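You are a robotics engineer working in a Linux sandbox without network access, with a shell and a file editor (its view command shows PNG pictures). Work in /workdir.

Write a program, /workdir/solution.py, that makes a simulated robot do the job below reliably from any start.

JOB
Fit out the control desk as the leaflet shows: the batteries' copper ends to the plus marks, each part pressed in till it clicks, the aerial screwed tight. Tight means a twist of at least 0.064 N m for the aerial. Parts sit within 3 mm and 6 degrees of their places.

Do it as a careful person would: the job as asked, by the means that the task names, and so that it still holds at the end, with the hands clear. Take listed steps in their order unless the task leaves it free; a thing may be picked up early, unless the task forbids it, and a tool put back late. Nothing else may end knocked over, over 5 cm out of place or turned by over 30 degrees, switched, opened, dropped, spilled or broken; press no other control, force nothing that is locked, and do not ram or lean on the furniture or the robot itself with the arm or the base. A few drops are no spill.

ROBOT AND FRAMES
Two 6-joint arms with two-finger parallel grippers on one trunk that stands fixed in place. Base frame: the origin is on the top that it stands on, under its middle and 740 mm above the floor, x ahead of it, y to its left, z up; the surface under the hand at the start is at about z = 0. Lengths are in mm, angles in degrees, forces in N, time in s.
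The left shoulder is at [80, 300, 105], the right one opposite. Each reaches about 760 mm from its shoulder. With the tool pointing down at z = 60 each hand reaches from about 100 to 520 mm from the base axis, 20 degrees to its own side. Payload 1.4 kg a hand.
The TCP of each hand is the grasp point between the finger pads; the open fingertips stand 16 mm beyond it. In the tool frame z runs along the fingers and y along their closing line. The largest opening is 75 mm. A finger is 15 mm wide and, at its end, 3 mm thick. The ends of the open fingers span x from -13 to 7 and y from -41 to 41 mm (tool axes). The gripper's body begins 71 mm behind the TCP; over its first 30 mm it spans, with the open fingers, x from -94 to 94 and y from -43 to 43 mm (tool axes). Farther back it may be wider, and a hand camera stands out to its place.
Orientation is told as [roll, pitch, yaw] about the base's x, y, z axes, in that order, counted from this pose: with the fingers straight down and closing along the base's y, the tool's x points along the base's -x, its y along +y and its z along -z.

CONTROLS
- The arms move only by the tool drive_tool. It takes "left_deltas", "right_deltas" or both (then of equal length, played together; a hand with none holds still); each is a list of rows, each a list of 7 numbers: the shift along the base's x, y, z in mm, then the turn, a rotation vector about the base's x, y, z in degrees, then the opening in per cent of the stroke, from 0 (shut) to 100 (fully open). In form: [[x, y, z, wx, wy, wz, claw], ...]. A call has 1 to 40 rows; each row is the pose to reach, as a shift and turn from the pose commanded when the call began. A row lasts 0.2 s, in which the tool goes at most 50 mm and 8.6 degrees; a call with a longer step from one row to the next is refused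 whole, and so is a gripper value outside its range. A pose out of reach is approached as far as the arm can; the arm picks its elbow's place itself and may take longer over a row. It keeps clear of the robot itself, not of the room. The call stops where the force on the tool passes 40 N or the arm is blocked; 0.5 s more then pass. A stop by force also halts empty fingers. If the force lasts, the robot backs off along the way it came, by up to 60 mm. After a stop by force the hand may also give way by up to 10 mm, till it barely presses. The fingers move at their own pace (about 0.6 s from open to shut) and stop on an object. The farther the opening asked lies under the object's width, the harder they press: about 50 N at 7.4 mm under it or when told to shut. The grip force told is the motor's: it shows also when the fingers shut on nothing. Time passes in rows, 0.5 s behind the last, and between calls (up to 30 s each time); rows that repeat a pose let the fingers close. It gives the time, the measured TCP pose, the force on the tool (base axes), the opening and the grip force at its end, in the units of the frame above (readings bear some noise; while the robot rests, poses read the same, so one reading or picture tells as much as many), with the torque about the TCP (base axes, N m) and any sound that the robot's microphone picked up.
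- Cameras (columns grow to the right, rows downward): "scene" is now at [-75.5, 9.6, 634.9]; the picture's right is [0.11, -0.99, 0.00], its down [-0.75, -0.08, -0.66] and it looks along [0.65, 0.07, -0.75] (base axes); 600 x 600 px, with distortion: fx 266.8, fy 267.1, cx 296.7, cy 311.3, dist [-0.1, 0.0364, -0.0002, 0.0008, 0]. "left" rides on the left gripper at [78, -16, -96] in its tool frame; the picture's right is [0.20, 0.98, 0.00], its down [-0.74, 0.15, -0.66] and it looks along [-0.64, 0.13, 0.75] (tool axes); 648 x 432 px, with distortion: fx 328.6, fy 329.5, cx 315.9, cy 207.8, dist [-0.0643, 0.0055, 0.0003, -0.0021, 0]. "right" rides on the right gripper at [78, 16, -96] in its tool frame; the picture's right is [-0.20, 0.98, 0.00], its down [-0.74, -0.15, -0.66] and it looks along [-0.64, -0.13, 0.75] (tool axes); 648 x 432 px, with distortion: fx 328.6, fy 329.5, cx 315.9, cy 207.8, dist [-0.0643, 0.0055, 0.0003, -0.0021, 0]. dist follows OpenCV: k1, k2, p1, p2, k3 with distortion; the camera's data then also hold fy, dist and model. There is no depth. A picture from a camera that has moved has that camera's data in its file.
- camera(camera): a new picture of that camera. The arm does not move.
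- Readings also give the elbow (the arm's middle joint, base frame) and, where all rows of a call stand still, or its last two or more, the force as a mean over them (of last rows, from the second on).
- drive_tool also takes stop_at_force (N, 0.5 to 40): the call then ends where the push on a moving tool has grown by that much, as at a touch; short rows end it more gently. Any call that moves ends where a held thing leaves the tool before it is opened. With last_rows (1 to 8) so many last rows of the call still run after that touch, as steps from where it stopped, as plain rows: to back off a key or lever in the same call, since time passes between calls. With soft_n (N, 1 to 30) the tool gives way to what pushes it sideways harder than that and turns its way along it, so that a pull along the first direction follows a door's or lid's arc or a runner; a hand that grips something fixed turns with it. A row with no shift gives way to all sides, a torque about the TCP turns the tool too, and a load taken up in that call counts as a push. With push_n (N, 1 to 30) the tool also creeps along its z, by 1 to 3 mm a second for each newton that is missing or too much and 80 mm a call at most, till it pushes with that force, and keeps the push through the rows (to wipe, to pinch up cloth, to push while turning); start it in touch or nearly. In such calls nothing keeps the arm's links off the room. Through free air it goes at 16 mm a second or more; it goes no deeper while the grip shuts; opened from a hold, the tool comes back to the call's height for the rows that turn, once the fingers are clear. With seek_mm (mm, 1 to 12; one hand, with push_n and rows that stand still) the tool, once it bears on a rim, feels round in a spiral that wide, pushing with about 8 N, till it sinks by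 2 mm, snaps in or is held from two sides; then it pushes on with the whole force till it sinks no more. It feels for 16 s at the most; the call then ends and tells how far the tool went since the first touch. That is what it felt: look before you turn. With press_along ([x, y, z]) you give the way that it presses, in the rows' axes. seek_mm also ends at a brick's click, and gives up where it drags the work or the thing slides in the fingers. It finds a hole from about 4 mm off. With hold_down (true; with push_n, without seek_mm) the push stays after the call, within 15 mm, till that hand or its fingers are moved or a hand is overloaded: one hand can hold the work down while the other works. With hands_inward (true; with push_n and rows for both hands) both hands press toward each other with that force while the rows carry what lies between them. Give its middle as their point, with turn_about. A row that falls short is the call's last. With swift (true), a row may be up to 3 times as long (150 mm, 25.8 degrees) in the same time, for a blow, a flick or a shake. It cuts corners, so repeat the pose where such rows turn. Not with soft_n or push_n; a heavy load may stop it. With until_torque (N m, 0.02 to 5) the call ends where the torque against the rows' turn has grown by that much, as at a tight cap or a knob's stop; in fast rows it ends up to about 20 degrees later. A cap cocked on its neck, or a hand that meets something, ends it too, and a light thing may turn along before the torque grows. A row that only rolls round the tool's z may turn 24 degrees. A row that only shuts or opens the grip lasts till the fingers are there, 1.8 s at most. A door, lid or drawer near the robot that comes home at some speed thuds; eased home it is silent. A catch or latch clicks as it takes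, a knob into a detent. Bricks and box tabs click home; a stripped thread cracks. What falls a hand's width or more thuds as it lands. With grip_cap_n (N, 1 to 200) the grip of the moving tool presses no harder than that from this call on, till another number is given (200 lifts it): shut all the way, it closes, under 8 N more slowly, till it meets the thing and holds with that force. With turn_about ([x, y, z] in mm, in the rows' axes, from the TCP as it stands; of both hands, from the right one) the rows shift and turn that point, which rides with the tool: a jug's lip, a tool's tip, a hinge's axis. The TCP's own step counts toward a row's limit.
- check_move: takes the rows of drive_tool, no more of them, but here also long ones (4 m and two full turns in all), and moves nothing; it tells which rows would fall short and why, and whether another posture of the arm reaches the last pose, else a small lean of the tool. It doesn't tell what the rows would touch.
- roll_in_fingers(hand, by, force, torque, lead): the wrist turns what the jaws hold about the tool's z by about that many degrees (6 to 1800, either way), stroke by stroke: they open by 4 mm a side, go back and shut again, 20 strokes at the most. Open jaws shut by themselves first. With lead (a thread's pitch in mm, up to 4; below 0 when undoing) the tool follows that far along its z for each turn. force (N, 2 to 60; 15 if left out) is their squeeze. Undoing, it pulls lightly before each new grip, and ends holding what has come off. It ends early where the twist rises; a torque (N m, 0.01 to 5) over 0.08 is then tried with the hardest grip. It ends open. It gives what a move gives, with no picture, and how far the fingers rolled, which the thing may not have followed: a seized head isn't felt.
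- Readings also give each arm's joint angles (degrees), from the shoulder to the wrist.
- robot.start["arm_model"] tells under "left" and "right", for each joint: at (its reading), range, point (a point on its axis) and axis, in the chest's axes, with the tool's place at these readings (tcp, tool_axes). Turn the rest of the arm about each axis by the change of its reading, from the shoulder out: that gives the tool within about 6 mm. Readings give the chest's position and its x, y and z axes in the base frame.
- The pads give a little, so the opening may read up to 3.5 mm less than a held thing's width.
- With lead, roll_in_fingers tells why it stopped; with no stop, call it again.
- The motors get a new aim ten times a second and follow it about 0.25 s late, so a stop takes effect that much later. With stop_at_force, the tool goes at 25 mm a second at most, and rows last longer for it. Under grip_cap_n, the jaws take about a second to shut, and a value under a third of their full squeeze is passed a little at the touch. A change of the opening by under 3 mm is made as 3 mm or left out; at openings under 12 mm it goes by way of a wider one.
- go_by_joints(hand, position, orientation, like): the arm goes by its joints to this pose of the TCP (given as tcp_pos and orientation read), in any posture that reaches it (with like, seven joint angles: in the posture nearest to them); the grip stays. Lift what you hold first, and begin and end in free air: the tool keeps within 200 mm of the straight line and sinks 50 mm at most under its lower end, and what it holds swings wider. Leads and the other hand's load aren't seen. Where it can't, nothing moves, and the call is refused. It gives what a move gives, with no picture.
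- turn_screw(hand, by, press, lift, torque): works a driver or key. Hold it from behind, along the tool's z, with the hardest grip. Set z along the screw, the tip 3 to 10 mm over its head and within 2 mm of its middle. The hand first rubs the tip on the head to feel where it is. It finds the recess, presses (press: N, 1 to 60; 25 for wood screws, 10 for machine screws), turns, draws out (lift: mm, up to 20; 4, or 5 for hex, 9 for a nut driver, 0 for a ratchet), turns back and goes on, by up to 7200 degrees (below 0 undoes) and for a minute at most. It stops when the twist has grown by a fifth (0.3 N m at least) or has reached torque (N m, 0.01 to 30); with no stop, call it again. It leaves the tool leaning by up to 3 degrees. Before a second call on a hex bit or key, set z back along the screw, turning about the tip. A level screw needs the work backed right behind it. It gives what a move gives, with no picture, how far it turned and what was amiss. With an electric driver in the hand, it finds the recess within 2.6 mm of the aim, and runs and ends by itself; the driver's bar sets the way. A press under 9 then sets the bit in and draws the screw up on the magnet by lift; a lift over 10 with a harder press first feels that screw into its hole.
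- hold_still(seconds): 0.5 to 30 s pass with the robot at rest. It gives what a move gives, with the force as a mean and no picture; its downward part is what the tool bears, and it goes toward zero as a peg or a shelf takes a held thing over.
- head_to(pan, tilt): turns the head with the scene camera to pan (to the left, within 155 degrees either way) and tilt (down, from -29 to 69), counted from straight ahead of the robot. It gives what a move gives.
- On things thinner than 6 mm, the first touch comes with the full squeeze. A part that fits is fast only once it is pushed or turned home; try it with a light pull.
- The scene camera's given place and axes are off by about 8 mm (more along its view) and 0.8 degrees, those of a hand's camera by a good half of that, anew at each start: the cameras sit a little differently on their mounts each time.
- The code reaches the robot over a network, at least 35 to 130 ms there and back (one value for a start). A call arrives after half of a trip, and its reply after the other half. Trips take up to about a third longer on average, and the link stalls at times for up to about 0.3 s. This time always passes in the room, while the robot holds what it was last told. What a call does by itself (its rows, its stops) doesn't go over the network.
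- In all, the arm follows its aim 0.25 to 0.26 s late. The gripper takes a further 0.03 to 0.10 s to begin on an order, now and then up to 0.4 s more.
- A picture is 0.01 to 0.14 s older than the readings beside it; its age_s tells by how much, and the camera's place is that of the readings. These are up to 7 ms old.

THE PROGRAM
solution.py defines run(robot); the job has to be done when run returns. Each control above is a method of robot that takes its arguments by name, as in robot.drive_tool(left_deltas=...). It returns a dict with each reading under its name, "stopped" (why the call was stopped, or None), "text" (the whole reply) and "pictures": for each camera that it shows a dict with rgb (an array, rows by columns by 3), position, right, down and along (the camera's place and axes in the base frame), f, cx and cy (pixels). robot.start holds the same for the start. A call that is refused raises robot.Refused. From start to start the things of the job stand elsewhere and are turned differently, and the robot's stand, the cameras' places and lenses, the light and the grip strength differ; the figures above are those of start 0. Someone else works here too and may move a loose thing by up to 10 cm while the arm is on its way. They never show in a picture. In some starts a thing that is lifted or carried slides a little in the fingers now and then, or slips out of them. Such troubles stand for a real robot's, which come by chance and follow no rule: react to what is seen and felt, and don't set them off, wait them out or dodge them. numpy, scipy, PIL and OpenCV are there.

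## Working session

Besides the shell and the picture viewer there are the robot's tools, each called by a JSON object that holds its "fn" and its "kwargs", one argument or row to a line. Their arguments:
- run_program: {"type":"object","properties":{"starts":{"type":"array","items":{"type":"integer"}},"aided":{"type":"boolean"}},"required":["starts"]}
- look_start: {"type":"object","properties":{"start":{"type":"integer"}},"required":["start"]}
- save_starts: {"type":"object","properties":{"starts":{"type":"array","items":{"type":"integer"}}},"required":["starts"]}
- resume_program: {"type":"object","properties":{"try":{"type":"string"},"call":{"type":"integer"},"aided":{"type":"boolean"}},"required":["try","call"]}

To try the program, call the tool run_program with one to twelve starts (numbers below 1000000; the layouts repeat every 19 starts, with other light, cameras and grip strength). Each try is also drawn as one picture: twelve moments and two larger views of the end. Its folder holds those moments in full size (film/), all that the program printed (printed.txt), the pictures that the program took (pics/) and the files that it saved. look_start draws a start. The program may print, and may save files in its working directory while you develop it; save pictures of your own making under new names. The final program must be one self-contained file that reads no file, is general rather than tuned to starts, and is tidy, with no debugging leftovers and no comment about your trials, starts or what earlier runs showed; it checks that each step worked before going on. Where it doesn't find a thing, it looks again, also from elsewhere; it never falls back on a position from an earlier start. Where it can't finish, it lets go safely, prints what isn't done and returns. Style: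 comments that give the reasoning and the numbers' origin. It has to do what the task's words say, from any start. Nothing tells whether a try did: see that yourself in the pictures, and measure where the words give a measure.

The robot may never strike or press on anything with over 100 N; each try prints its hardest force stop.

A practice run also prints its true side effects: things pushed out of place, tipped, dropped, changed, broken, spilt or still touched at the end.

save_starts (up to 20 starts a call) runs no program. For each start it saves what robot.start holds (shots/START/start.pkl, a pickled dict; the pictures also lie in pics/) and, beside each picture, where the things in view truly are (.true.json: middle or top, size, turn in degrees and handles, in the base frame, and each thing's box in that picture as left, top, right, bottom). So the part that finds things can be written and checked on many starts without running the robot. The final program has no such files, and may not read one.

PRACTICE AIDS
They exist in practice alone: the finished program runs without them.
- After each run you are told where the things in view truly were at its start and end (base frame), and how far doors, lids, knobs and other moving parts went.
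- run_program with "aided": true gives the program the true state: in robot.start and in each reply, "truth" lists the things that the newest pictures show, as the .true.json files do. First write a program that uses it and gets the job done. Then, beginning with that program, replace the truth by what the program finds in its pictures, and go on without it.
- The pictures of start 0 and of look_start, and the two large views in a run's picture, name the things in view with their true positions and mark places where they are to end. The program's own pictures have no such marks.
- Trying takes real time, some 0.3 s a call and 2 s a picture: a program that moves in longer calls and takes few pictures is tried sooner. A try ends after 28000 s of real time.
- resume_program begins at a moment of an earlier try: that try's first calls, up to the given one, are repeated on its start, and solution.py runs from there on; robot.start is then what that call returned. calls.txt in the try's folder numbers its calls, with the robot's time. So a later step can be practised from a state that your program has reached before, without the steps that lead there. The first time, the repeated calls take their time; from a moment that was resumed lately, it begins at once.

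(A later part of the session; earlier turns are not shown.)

View /workdir/runs/011_start2/film.png

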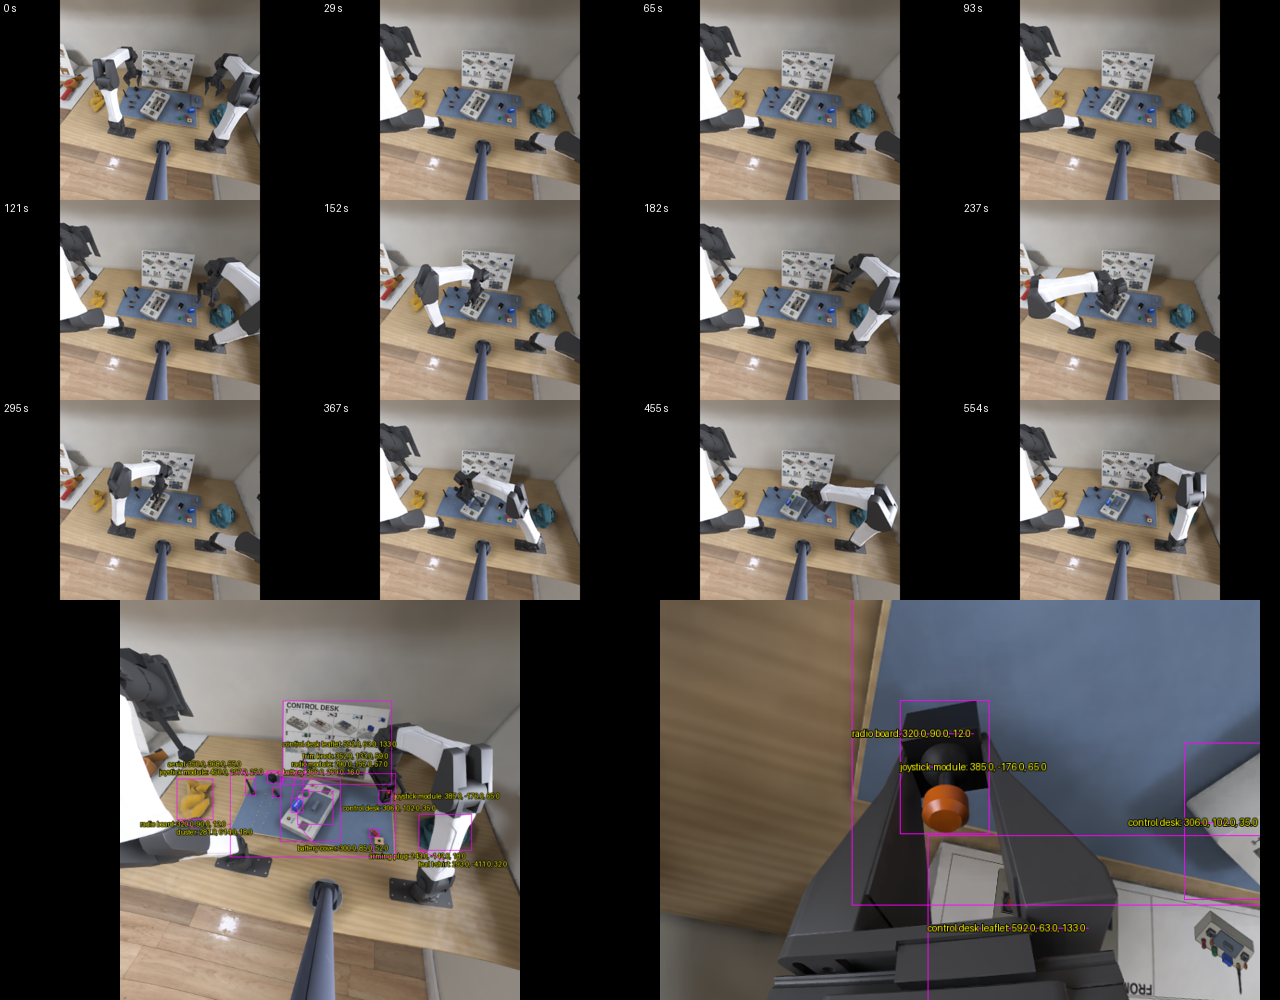

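```bash
cd /workdir && grep -n PLAN runs/011_start2/dev.txt | head -50; sed -n '/^PLAN/,$p' runs/011_start2/dev.txt | head -170 | cut -c1-230
```

```text
86:PLAN battery [292.9 295.8  15.4] left 0 17.31 False
144:PLAN battery [358.5 269.   14.6] left 15 81.39 True
164:PLAN battery [248.6 292.5  13.4] left 15 94.2 True
182:PLAN battery [359.5 268.2  14.6] left 0 31.35 False
190:PLAN battery [248.7 292.6  15.9] left 0 14.75 False
235:PLAN battery [131.3 363.7   8. ] left 0 37.85 False
241:PLAN battery [127.4 362.1   8. ] left 1 44.43 False
244:PLAN battery [127.4 362.1   8. ] left 1 44.43 False
247:PLAN battery [127.4 362.1   8. ] left 1 44.43 False
250:PLAN battery [127.4 362.1   8. ] left 0 44.54 False
253:PLAN battery [127.4 362.1   8. ] left 0 44.54 False
256:PLAN battery [127.4 362.1   8. ] left 0 44.54 False
259:PLAN battery [127.4 362.1   8. ] left 0 44.54 False
262:PLAN battery cover [ 389.8 -222.    18.1] right 3 20.62 False
308:PLAN radio module [ 286.7 -174.7   23.8] right 1 18.82 False
353:PLAN trim knob [ 216.2 -100.5   19. ] left 0 6.03 False
400:PLAN arming plug [ 239.2 -147.1   23.5] right 11 109.94 True
405:NO PLAN arming plug
416:PLAN joystick module [307.  -88.9  21.6] right 8 130.22 True
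454:PLAN joystick module [204.7 -30.   24.6] right 8 122.28 True
490:PLAN joystick module [ 382.5 -177.    34.3] right 0 30.06 False
PLAN battery [292.9 295.8  15.4] left 0 17.31 False
  #58 drive r 23r [  60.6 -362.7  199.    98.2  -15.4 -135.   100. ] t 134.9 [ 331.5 -365.   364.8] [-26.4 -45.4  21.7] [-2.2  1.4 -5.5] 75.0
  #59 drive r 5r [-46.7 -40.3  43.9  15.4 -14.4 -25.2 100. ] t 136.4 [ 283.8 -405.1  409. ] [ -0.8 -59.9 -24.3] [-0.9  0.7 -4.4] 75.0
  #60 drive l 17r [  18.7 -110.5 -336.2   39.9   57.3 -104.9  100. ] t 140.5 [302.3 293.6  76. ] [  1.5  -0.9 -92.3] [1.1 0.2 1.7] 75.0
  #61 pic 25 left
   hover battery [295.  295.5  15.5] moved 2.05 0.22 cost 6.43 score 0.97
  #62 drive l 1r [ 2.  -0.5  0.   0.2 -0.   0.1 29.3] t 142.5 [302.1 293.6  73.6] [  0.9  -0.8 -92.4] [-0.7 -0.5  0.2] 22.0
  #63 drive l 2r [  0.1  -0.  -21.1  -0.    0.   -0.   29.3] t 143.5 [304.2 293.3  55. ] [  1.4  -0.9 -92.3] [0.3 0.1 1.4] 22.0
  #64 drive l 2r [ 0.1 -0.  -8.6  0.1  0.1 -0.1 29.3] t 144.4 [304.2 292.7  46. ] [  1.4  -0.6 -92.7] [-0.8  1.7  0.8] 22.0
  #65 drive l 2r [ 0.2  0.3 -8.3 -0.1  0.2  0.1 29.3] t 145.4 [305.3 293.2  38.2] [  1.2  -0.7 -92.7] [ 0.1 -0.4  0.7] 22.0
  #66 drive l 2r [-0.5 -0.  -8.9  0.1  0.1  0.  29.3] t 146.4 [304.2 293.4  29.3] [  1.2  -0.7 -92.7] [-0.9 -0.3  0.1] 22.0
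    ease miss [ 0.3 -0.2 -0.1  0.1  0.1  0.1]
  #67 drive l 1r [0. 0. 0. 0. 0. 0. 0.] t 147.3 [304.4 293.2  28.7] [  0.9  -0.5 -92.7] [ 1.2 -0.2  1.5] 12.7
  #68 drive l 6r [ 0.  -0.2 36.4  0.  -0.1 -0.1  0. ] t 149.1 [303.1 293.5  60.7] [  0.5  -0.5 -92.8] [-0.1 -0.1 -1.1] 12.7
  #69 pic 26 left
   load [ 0.4 -0.5 -1.2 -0.2  1.2  0.1] share 1.0 35.0 score 0.87 w 12.7
  #70 drive l 10r [ -24.1 -187.    19.6   -2.7    0.9   71.8    0. ] t 152.1 [279.9 106.2  84.2] [ -1.3  -2.2 -20.8] [1.7 0.1 0.6] 12.7
  #71 pic 27 left
   load [-0.2 -0.1  0.2  0.  -0.6  0.5] share 0.81 29.95 score 0.66 w 12.7
   desk [-1.  -1.5  0.1 -0.2 -0.2 -0.2] 0.96 238.76
  #72 drive l 2r [-0.4 -0.6 -8.8  0.1  0.2  0.1  0. ] t 153.2 [279.7 105.6  76.2] [ -1.4  -2.2 -20.9] [ 3.2 -1.9  1.6] 12.7
  #73 drive l 2r [-0.5 -0.6 -9.4  0.2  0.3  0.3  0. ] t 154.1 [279.9 105.8  66.5] [ -1.2  -1.7 -20.8] [ 0.9 -1.1  1.2] 12.7
    ease miss [-0.8 -0.8  0.1 -0.1 -0.   0.2]
  #74 pic 28 left
   load [ 0.1 -0.  -0.1 -0.   0.2 -0.2] share 0.73 26.96 score 0.63 w 12.7
   desk [-1.3 -1.5  0.2 -0.3 -0.1 -0.2] 0.96 231.33
  #75 drive l 1r [-0.3 -0.3 -2.3 -0.1 -0.  -0.   0. ] t 155.1 [279.4 105.   64.7] [ -1.2  -1.7 -20.8] [-1.   0.3  0.4] 12.7
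  #76 drive l 1r [-0.2  0.1 -2.6 -0.1 -0.1 -0.   0. ] t 155.9 [279.2 105.4  62.4] [ -1.2  -1.7 -20.8] [0.8 0.8 0.4] 12.7
  #77 drive l 1r [-0.3 -0.4 -2.6 -0.2 -0.1 -0.   0. ] t 156.6 [278.9 104.8  58.9] [ -1.3  -1.8 -20.8] [ 1.6 -0.3 -0.7] 12.7
    ease miss [ 0.1  0.2  0.8 -0.1 -0.  -0.1]
  #78 drive l 8r [ -0.2   1.6 -20.3   0.5   0.1  -0.    0. ] t 158.8 [278.  104.9  46.5] [ -1.6  -2.1 -20.7] [ 0.6 -1.4  5.5] 12.7
   in [-1.   0.   2.8 -0.3 -0.1  0.1]
  #79 drive l 4r [ -0.7   3.4 -10.1   1.1   0.1  -0.    0. ] t 160.2 [277.9 104.9  45.1] [ -1.4  -2.2 -20.7] [ 0.8 -1.2 10.1] 12.7 !! heard: snap
   push 12 [-1.1  0.1  1.4 -0.1 -0.3  0.1] 0
  #80 drive l 4r [ -1.    3.6 -10.    1.1   0.1  -0.    0. ] t 161.6 [278.2 105.6  43.4] [ -1.4  -2.3 -20.6] [ 0.2 -0.6 16.3] 12.7
   push 20 [-0.8  0.7 -0.3 -0.1 -0.4  0.2] 0
  #81 drive l 4r [-1.3  3.9 -9.8  1.1  0.1 -0.1  0. ] t 163.0 [278.  105.8  42.8] [ -1.5  -2.7 -20.6] [-0.7 -0.8 22.2] 12.7
   push 28 [-0.9  0.9 -0.9 -0.4 -0.7  0.2] 0
  #82 drive l 4r [-1.6  4.1 -9.6  1.1  0.1 -0.1  0. ] t 164.3 [276.  106.3  40.9] [ -1.4  -2.4 -20.7] [ 0.4 -1.3 29. ] 12.7
   push 36 [-3.   1.5 -2.8 -0.2 -0.5  0.1] 0
  #83 drive l 4r [  4.9 -17.5  47.1  -5.1  -0.6   0.2   0. ] t 165.7 [277.8 105.2  45.1] [ -1.8  -2.2 -20.5] [-4.4  3.3 -1.2] 12.7
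   eased [-1.2  0.3  1.4 -0.5 -0.2  0.3]
  #84 drive l 1r [ 0.   0.   0.   0.   0.   0.  27.6] t 167.0 [277.7 104.6  45.1] [ -1.6  -2.1 -20.6] [-0.8  0.6 -1.3] 20.8
  #85 drive l 4r [-1.3  2.5 35.  -0.2 -0.2  0.1 27.6] t 168.4 [276.6 107.3  76. ] [ -1.4  -1.5 -20.5] [-1.7  1.  -2.3] 20.8
  #86 pic 29 left
   desk [-1.2 -0.1  0.6 -0.1 -0.  -0. ] 0.89 238.36
   seated [ 1.4  0.3 -1.4  0.1 -0.8  0.7] 0.67
  #87 drive l 9r [-74.9 -99.5  82.5  -5.3  25.2  61.3  27.6] t 171.2 [203.7   7.  159.8] [-1.9 22.2 41.7] [-2.6  2.9 -2.6] 20.8
  #88 pic 30 left
    found joystick module [308.4 -89.9  25.9] up [ 0.  1. -0.] 0.96 ['joystick module']
  #89 drive l 15r [ 81.3 397.6 247.8  47.4 -67.6 -12.9  27.6] t 175.5 [283.  405.1 408.7] [ -0.2 -59.5  25.2] [ 0.8 -1.6 -0.1] 20.8
  #90 drive r 9r [  -6.7  187.1 -247.8   12.4   56.5   24.6  100. ] t 178.0 [ 278.9 -216.1  163.8] [ 0.9 -3.3  1.6] [ 4.5 -0.5  2.4] 75.0
  #91 pic 31 right
  #92 drive r 12r [137.8  70.5   3.6  20.9  18.1 -87.7 100. ] t 181.6 [ 413.6 -147.8  166. ] [  3.4  22.2 -87. ] [-5.   0.8 -1.9] 75.0
  #93 pic 32 right
  #94 drive r 21r [-138.9  -64.4   -5.    -9.9  -35.9  160.1  100. ] t 187.3 [ 276.9 -210.1  161. ] [-1.  -3.7 75.6] [-1.9 -2.2 -1.7] 75.0
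  #95 drive r 2r [  1.1  -3.7   2.2  -2.3  -1.2  15.6 100. ] t 188.3 [ 278.5 -212.9  163.7] [-2.5 -1.7 91.1] [0.2 0.5 1.1] 75.0
  #96 pic 33 right
PLAN battery [358.5 269.   14.6] left 15 81.39 True
  #97 drive r 17r [   6.7 -189.6  246.9   40.   -56.2 -103.4  100. ] t 193.5 [ 283.7 -404.   408.1] [ -0.5 -59.7 -24.3] [ 1.3  0.6 -2. ] 75.0
  #98 drive l 12r [  83.1 -135.7 -337.    13.    61.2  -65.5  100. ] t 196.6 [366.4 268.3  75.5] [  0.7  -1.6 -47.5] [1.2 0.5 0.7] 74.7
  #99 pic 34 left
    found battery [359.5 268.2  14.6] up [0. 0. 1.] 0.98 ['battery']
SETBACK the battery isn't as it was last seen
  #100 drive l 18r [ -96.1 -336.2   88.3   26.8  -12.  -132.2  100. ] t 201.4 [270.6 -67.3 162.5] [  0.7  21.9 178.1] [-1.   2.6 -0.4] 74.7
  #101 pic 35 left
    doubt joystick module [303.6 -90.1  21.3] 0.25 0.51
    found joystick module [311.4 -90.7  29. ] up [0. 1. 0.] 0.9 ['joystick module']
  #102 drive l 23r [ 69.8 429.9 208.3 -97.9 -16.3 137.5 100. ] t 207.5 [341.  362.4 367.1] [ 25.6 -44.9 -21.4] [ 1.3 -1.   2.3] 74.7
  #103 drive l 5r [-56.8  42.   40.5 -14.9 -14.7  25.6 100. ] t 209.0 [283.9 404.  409.1] [  0.5 -59.9  24.5] [-1.  -2.2 -5.7] 74.7
  #104 drive r 9r [  -6.7  187.1 -247.8   12.4   56.5   24.6  100. ] t 211.6 [ 279.  -217.3  164.2] [ 1.1 -3.4  1.8] [2.5 0.8 1.7] 75.0
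  #105 pic 36 right
  #106 drive r 12r [137.8  70.5   3.6  20.9  18.1 -87.7 100. ] t 215.0 [ 412.4 -146.8  165.7] [  3.4  22.  -87.1] [-2.5  0.8 -0.2] 75.0
  #107 pic 37 right
  #108 drive r 21r [-138.9  -64.4   -5.    -9.9  -35.9  160.1  100. ] t 220.8 [ 277.  -210.2  160.3] [-0.9 -3.7 75.7] [2.7 0.8 1.3] 75.0
  #109 drive r 2r [  1.1  -3.7   2.2  -2.3  -1.2  15.6 100. ] t 221.7 [ 278.4 -214.   163.2] [-2.3 -1.4 91.4] [-1.1 -1.3 -1.2] 75.0
  #110 pic 38 right
    found joystick module [305.2 -90.9  21.4] up [-0.  1.  0.] 0.92 ['battery', 'joystick module']
PLAN battery [248.6 292.5  13.4] left 15 94.2 True
  #111 drive r 17r [   6.7 -189.6  246.9   40.   -56.2 -103.4  100. ] t 226.5 [ 283.2 -404.5  407.8] [ -0.3 -59.3 -24.6] [-0.6  1.7 -4.9] 75.0
  #112 drive l 10r [ -28.1 -110.3 -337.7  -12.2   58.1  -25.4  100. ] t 229.2 [256.4 294.5  74.1] [-0.6 -1.5 -2.3] [0.4 1.2 2.7] 74.7
  #113 pic 39 left
    found battery [247.8 293.8  15. ] up [0. 0. 1.] 0.99 ['battery']
SETBACK the battery isn't as it was last seen
  #114 drive l 6r [ 20.5  -3.3  89.   -0.5   0.3  44.9 100. ] t 231.5 [275.4 289.9 162. ] [-1.2 -0.7 42.1] [-3.7 -0.4 -3. ] 74.7
  #115 pic 40 left
  #116 drive l 21r [ -25.3 -132.4   -4.4   24.1    3.8 -161.3  100. ] t 237.1 [250.2 157.5 157.2] [  10.3   11.8 -119.2] [-1.1  2.2 -0.5] 74.7
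  #117 drive l 8r [-50.3 -86.    4.9  13.9  -4.1 -59.6 100. ] t 239.3 [199.9  72.  161.7] [  0.4  21.6 177.9] [ 0.3 -3.   2.1] 74.7
  #118 pic 41 left
    found joystick module [310.6 -92.   28.3] up [ 0.  1. -0.] 0.94 ['joystick module']
  #119 drive l 23r [115.2 280.4 197.5 -97.7 -14.9 138.2 100. ] t 245.1 [316.8 352.3 357.6] [ 24.1 -45.2 -21.1] [-0.8 -2.  -5.1] 74.7
  #120 drive l 5r [-32.   51.6  50.7 -14.  -14.7  26.1 100. ] t 246.7 [284.7 403.9 408.8] [  0.4 -59.8  24.4] [0.6 1.1 4.8] 74.7
  #121 drive r 17r [  63.7  189.3 -246.   -40.3   56.4  103.2  100. ] t 250.7 [ 349.  -215.2  165.6] [-3.4 -1.6 91.5] [ 0.1 -0.2 -0.4] 75.0
  #122 pic 42 right
  #123 drive r 17r [ -72.    69.1   -0.5    6.1    2.6 -134.8  100. ] t 255.4 [ 276.8 -145.8  163.7] [  2.3  -1.  -43.4] [3.3 1.8 2.1] 75.0
  #124 pic 43 right
PLAN battery [359.5 268.2  14.6] left 0 31.35 False
  #125 drive r 11r [   8.3 -258.5  246.5  -35.2  -47.6   15.5  100. ] t 258.8 [ 284.1 -402.5  407.7] [  0.  -59.6 -24.9] [-1.6 -1.  -2.8] 75.0
  #126 drive l 10r [  81.9 -136.6 -337.6  -33.7   48.9   15.   100. ] t 261.5 [364.9 266.9  74.1] [-1.6 -1.  42.3] [-0.9  0.7  0.4] 74.7
  #127 pic 44 left
SETBACK there is no room to take the battery that way
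  #128 drive l 4r [-90.1 -48.7  89.1  -0.4   0.3   0.2 100. ] t 263.2 [277.2 217.8 161.1] [-1.7 -0.4 42.4] [ 2.7 -0.1  0.5] 74.7
  #129 pic 45 left
    found battery [131.3 363.7   8. ] up [ 0. -0.  1.] 0.77 []
PLAN battery [248.7 292.6  15.9] left 0 14.75 False
  #130 drive l 6r [-20.8  72.6 -86.5   0.2  -0.1  45.1 100. ] t 265.9 [254.4 289.8  75.9] [-1.  -0.3 86.9] [ 2.6 -0.1  1.7] 74.7
  #131 pic 46 left
   hover battery [247.6 294.2  14.9] moved 2.11 0.33 cost 12.82 score 0.99
  #132 drive l 1r [-1.1  1.3 -0.9  0.3 -0.   0.1 29.3] t 267.4 [253.7 291.2  75. ] [-1.1 -0.7 87.3] [ 0.8 -0.4  1. ] 22.3
  #133 drive l 2r [  0.2   0.4 -21.1   0.   -0.    0.   29.3] t 268.4 [254.  292.3  54.6] [-1.4 -0.8 87.5] [ 0.2 -0.4  1.1] 22.3
  #134 drive l 2r [-0.1  0.5 -8.4  0.   0.1  0.  29.3] t 269.4 [254.4 292.7  46.4] [-1.3 -0.8 87.5] [-0.5 -0.4  1.5] 22.3
  #135 drive l 2r [-0.4  0.6 -8.5  0.1  0.   0.1 29.3] t 270.3 [254.1 293.2  38.1] [-1.4 -0.8 87.6] [ 0.9 -0.8  1.7] 22.3
  #136 drive l 2r [-0.2  0.6 -8.5  0.1  0.1  0.  29.3] t 271.3 [253.6 293.9  29.2] [-1.3 -0.8 87.6] [ 0.8 -0.3  1.1] 22.3
    ease miss [ 0.2 -0.1  0.3  0.1  0.1 -0. ]
  #137 drive l 1r [0. 0. 0. 0. 0. 0. 0.] t 272.2 [254.4 294.6  28.7] [-1.2 -1.  87.6] [ 0.4 -1.1  1.7] 12.7
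  #138 drive l 6r [ 1.1 -0.4 35.7 -0.1 -0.2 -0.1  0. ] t 274.0 [253.3 294.   61.4] [-0.9 -0.9 87.5] [ 0.7 -1.  -1.6] 12.7
  #139 pic 47 left
   load [ 1.5 -0.7 -0.7 -0.1  1.2 -0.5] share 1.0 36.0 score 0.73 w 12.7
  #140 drive l 15r [  80.8 -206.5   19.6    1.3   -1.  -108.9    0. ] t 278.1 [335.7  88.7  85.3] [ -0.8  -2.6 -21.1] [ 2.5 -2.   1.7] 12.7
  #141 pic 48 left
   load [-0.3  0.1  0.4  0.  -0.5  0.1] share 0.82 29.59 score 0.58 w 12.7
   desk [-0.9 -1.1  0.5 -0.1 -0.3 -0.2] 0.95 204.52
  #142 drive l 2r [-1.  -1.  -9.   0.1  0.2 -0.2  0. ] t 279.2 [334.4  87.2  76.4] [ -0.8  -2.6 -21.3] [ 0.8 -0.2  0.5] 12.7
  #143 drive l 2r [-0.8 -0.6 -9.   0.2  0.3 -0.2  0. ] t 280.2 [333.3  86.8  66.5] [ -0.7  -2.1 -21.6] [ 2.1 -1.4  1.4] 12.7
    ease miss [ 0.4 -0.1  0.9 -0.1 -0.1  0.1]
  #144 pic 49 left
   load [-0.2 -0.   0.3  0.  -0.5  0. ] share 0.74 26.58 score 0.58 w 12.7
   desk [-1.4 -1.6  0.1 -0.1 -0.2 -0.2] 0.96 190.04
  #145 drive l 1r [-0.  -0.1 -2.1  0.   0.2  0.1  0. ] t 281.1 [334.1  86.2  65.3] [ -0.7  -2.1 -21.6] [ 1.7 -0.8  0.5] 12.7
  #146 drive l 1r [-0.6  0.2 -2.7  0.1  0.3  0.1  0. ] t 281.9 [333.6  85.8  61.9] [ -0.6  -1.7 -21.7] [ 3.1 -2.6  0.4] 12.7
  #147 drive l 1r [-0.3  0.3 -1.8 -0.1  0.2  0.2  0. ] t 282.6 [333.   86.9  60.2] [ -0.8  -1.5 -21.5] [-0.2  0.  -0.8] 12.7
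    ease miss [ 0.2 -0.5 -0.  -0.  -0.1  0.1]
  #148 drive l 8r [  0.1   1.  -22.1   0.4   0.1  -0.    0. ] t 284.8 [332.4  86.2  48.9] [ -0.8  -1.9 -21.7] [ 5.2 -4.3  7.6] 12.7
   in [-0.8 -0.1  4.7 -0.1 -0.3 -0.3]
  #149 drive l 4r [ -0.1   2.3 -12.1   0.9   0.2  -0.    0. ] t 286.2 [333.   87.3  44.6] [ -0.8  -2.  -21.5] [ 0.2 -0.2  9.8] 12.7 !! heard: snap
   push 12 [-0.3  1.   0.4 -0.1 -0.4 -0.1] 0
  #150 drive l 4r [ -0.5   2.5 -12.    0.9   0.2  -0.    0. ] t 287.6 [332.8  86.8  43.5] [ -0.7  -2.  -21.6] [ 1.8 -2.4 15.3] 12.7
   push 20 [-0.4  0.5 -0.7 -0.1 -0.4 -0.2] 0
  #151 drive l 4r [ -0.9   2.8 -11.9   0.9   0.2  -0.    0. ] t 288.9 [332.5  87.   42.6] [ -0.7  -2.2 -21.6] [ 1.  -0.6 22.3] 12.7
   push 28 [-0.7  0.7 -1.6 -0.1 -0.6 -0.2] 0
  #152 drive l 4r [ -1.3   3.1 -11.8   0.9   0.2  -0.    0. ] t 290.3 [331.6  88.5  40.7] [ -0.6  -2.2 -21.5] [ 0.5 -1.6 25. ] 12.7
   push 36 [-1.6  2.3 -3.5 -0.  -0.6 -0.1] 0
  #153 drive l 4r [  2.7 -12.2  57.   -4.2  -1.    0.2   0. ] t 291.7 [331.4  87.4  45.8] [ -1.1  -2.2 -21.6] [-5.1  2.9 -3.6] 12.7
   eased [-1.9  1.   1.5 -0.5 -0.4 -0.2]
  #154 drive l 1r [ 0.   0.   0.   0.   0.   0.  27.6] t 293.8 [332.8  87.2  45.6] [ -1.   -2.5 -21.5] [ 0.1  0.2 -1.1] 20.8
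  #155 drive l 4r [-1.4  1.7 35.  -0.3 -0.7 -0.2 27.6] t 295.2 [331.1  88.1  77.3] [ -0.9  -1.7 -21.6] [-0.9  0.8 -1.2] 20.8
  #156 pic 50 left
   desk [-1.6 -0.7  0.8 -0.  -0.1 -0.2] 0.91 204.23
   seated [ 0.3  0.2  0.3 -0.  -1.3  0.4] 0.72
PLAN battery [131.3 363.7   8. ] left 0 37.85 False
  #157 drive l 16r [-186.9  279.7  -14.3    6.8    6.8  115.1  100. ] t 299.7 [144.1 366.4  67.4] [ 7.1 -0.6 93.1] [1.6 0.1 0.3] 75.0
  #158 pic 51 left
   hover battery [127.4 362.1   8. ] moved 4.25 0.52 cost 34.29 score 0.77
  #159 drive l 1r [-3.9 -2.1  0.   0.5  0.1  0.  29.3] t 301.2 [143.7 367.1  66.9] [ 6.8 -0.7 93.2] [-0.7 -1.4 -1.1] 21.4 !! left hand out of reach, approached as far as the arm can: row 1 (row 1: the arm would meet the robot's bo
SETBACK the left arm stopped short (out of reach)
PLAN battery [127.4 362.1   8. ] left 1 44.43 False
  #160 drive l 4r [-14.7  11.1  -1.4 -10.   -8.8   0.7 100. ] t 303.0 [147.5 383.4 118.4] [ 2.  -0.8 93.6] [ 0.4 -0.1  0.7] 75.0 !! stops so far: 1 stopped in row 4 (left hand): the arm was blocked (arm near the robot's body); the
SETBACK the left arm stopped short (stopped in row 4 (left hand): the arm was blocked (arm near the robot's body); the commanded pose is now the measured one)
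PLAN battery [127.4 362.1   8. ] left 1 44.43 False
  #161 drive l 2r [-18.5  -5.2 -52.9 -10.4  -4.   -0.  100. ] t 304.2 [131.9 379.   77.2] [ 0.   7.5 93.4] [1.4 2.9 1.4] 75.0 !! left hand out of reach, approached as far as the arm can: row 2 (row 2: the arm would meet the robot'
SETBACK the left arm stopped short (out of reach)
PLAN battery [127.4 362.1   8. ] left 1 44.43 False
  #162 drive l 1r [ -2.9  -0.8 -11.7  -2.2  -1.5   0.1 100. ] t 305.3 [131.6 378.4  77.1] [ 0.1  7.6 93.5] [ 0.  -0.5  0.4] 75.0 !! left hand out of reach, approached as far as the arm can: row 1 (row 1: the arm would meet the rob
SETBACK the left arm stopped short (out of reach)
PLAN battery [127.4 362.1   8. ] left 0 44.54 False
  #163 drive l 2r [  8.3 -12.8 -10.5   8.6   7.3  -0.4 100. ] t 306.4 [132.8 377.1  76.2] [ 0.6  7.5 93.5] [0.  2.1 0.4] 75.0 !! left hand out of reach, approached as far as the arm can: row 1 (row 1: the arm would meet the robot'
SETBACK the left arm stopped short (out of reach)
PLAN battery [127.4 362.1   8. ] left 0 44.54 False
  #164 drive l 2r [  7.1 -11.5  -9.6   8.5   6.8  -0.3 100. ] t 307.5 [132.8 377.   76.2] [ 0.6  7.5 93.5] [-0.9  0.9  0.3] 75.0 !! left hand out of reach, approached as far as the arm can: row 1 (row 1: the arm would meet the rob
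SETBACK the left arm stopped short (out of reach)
```

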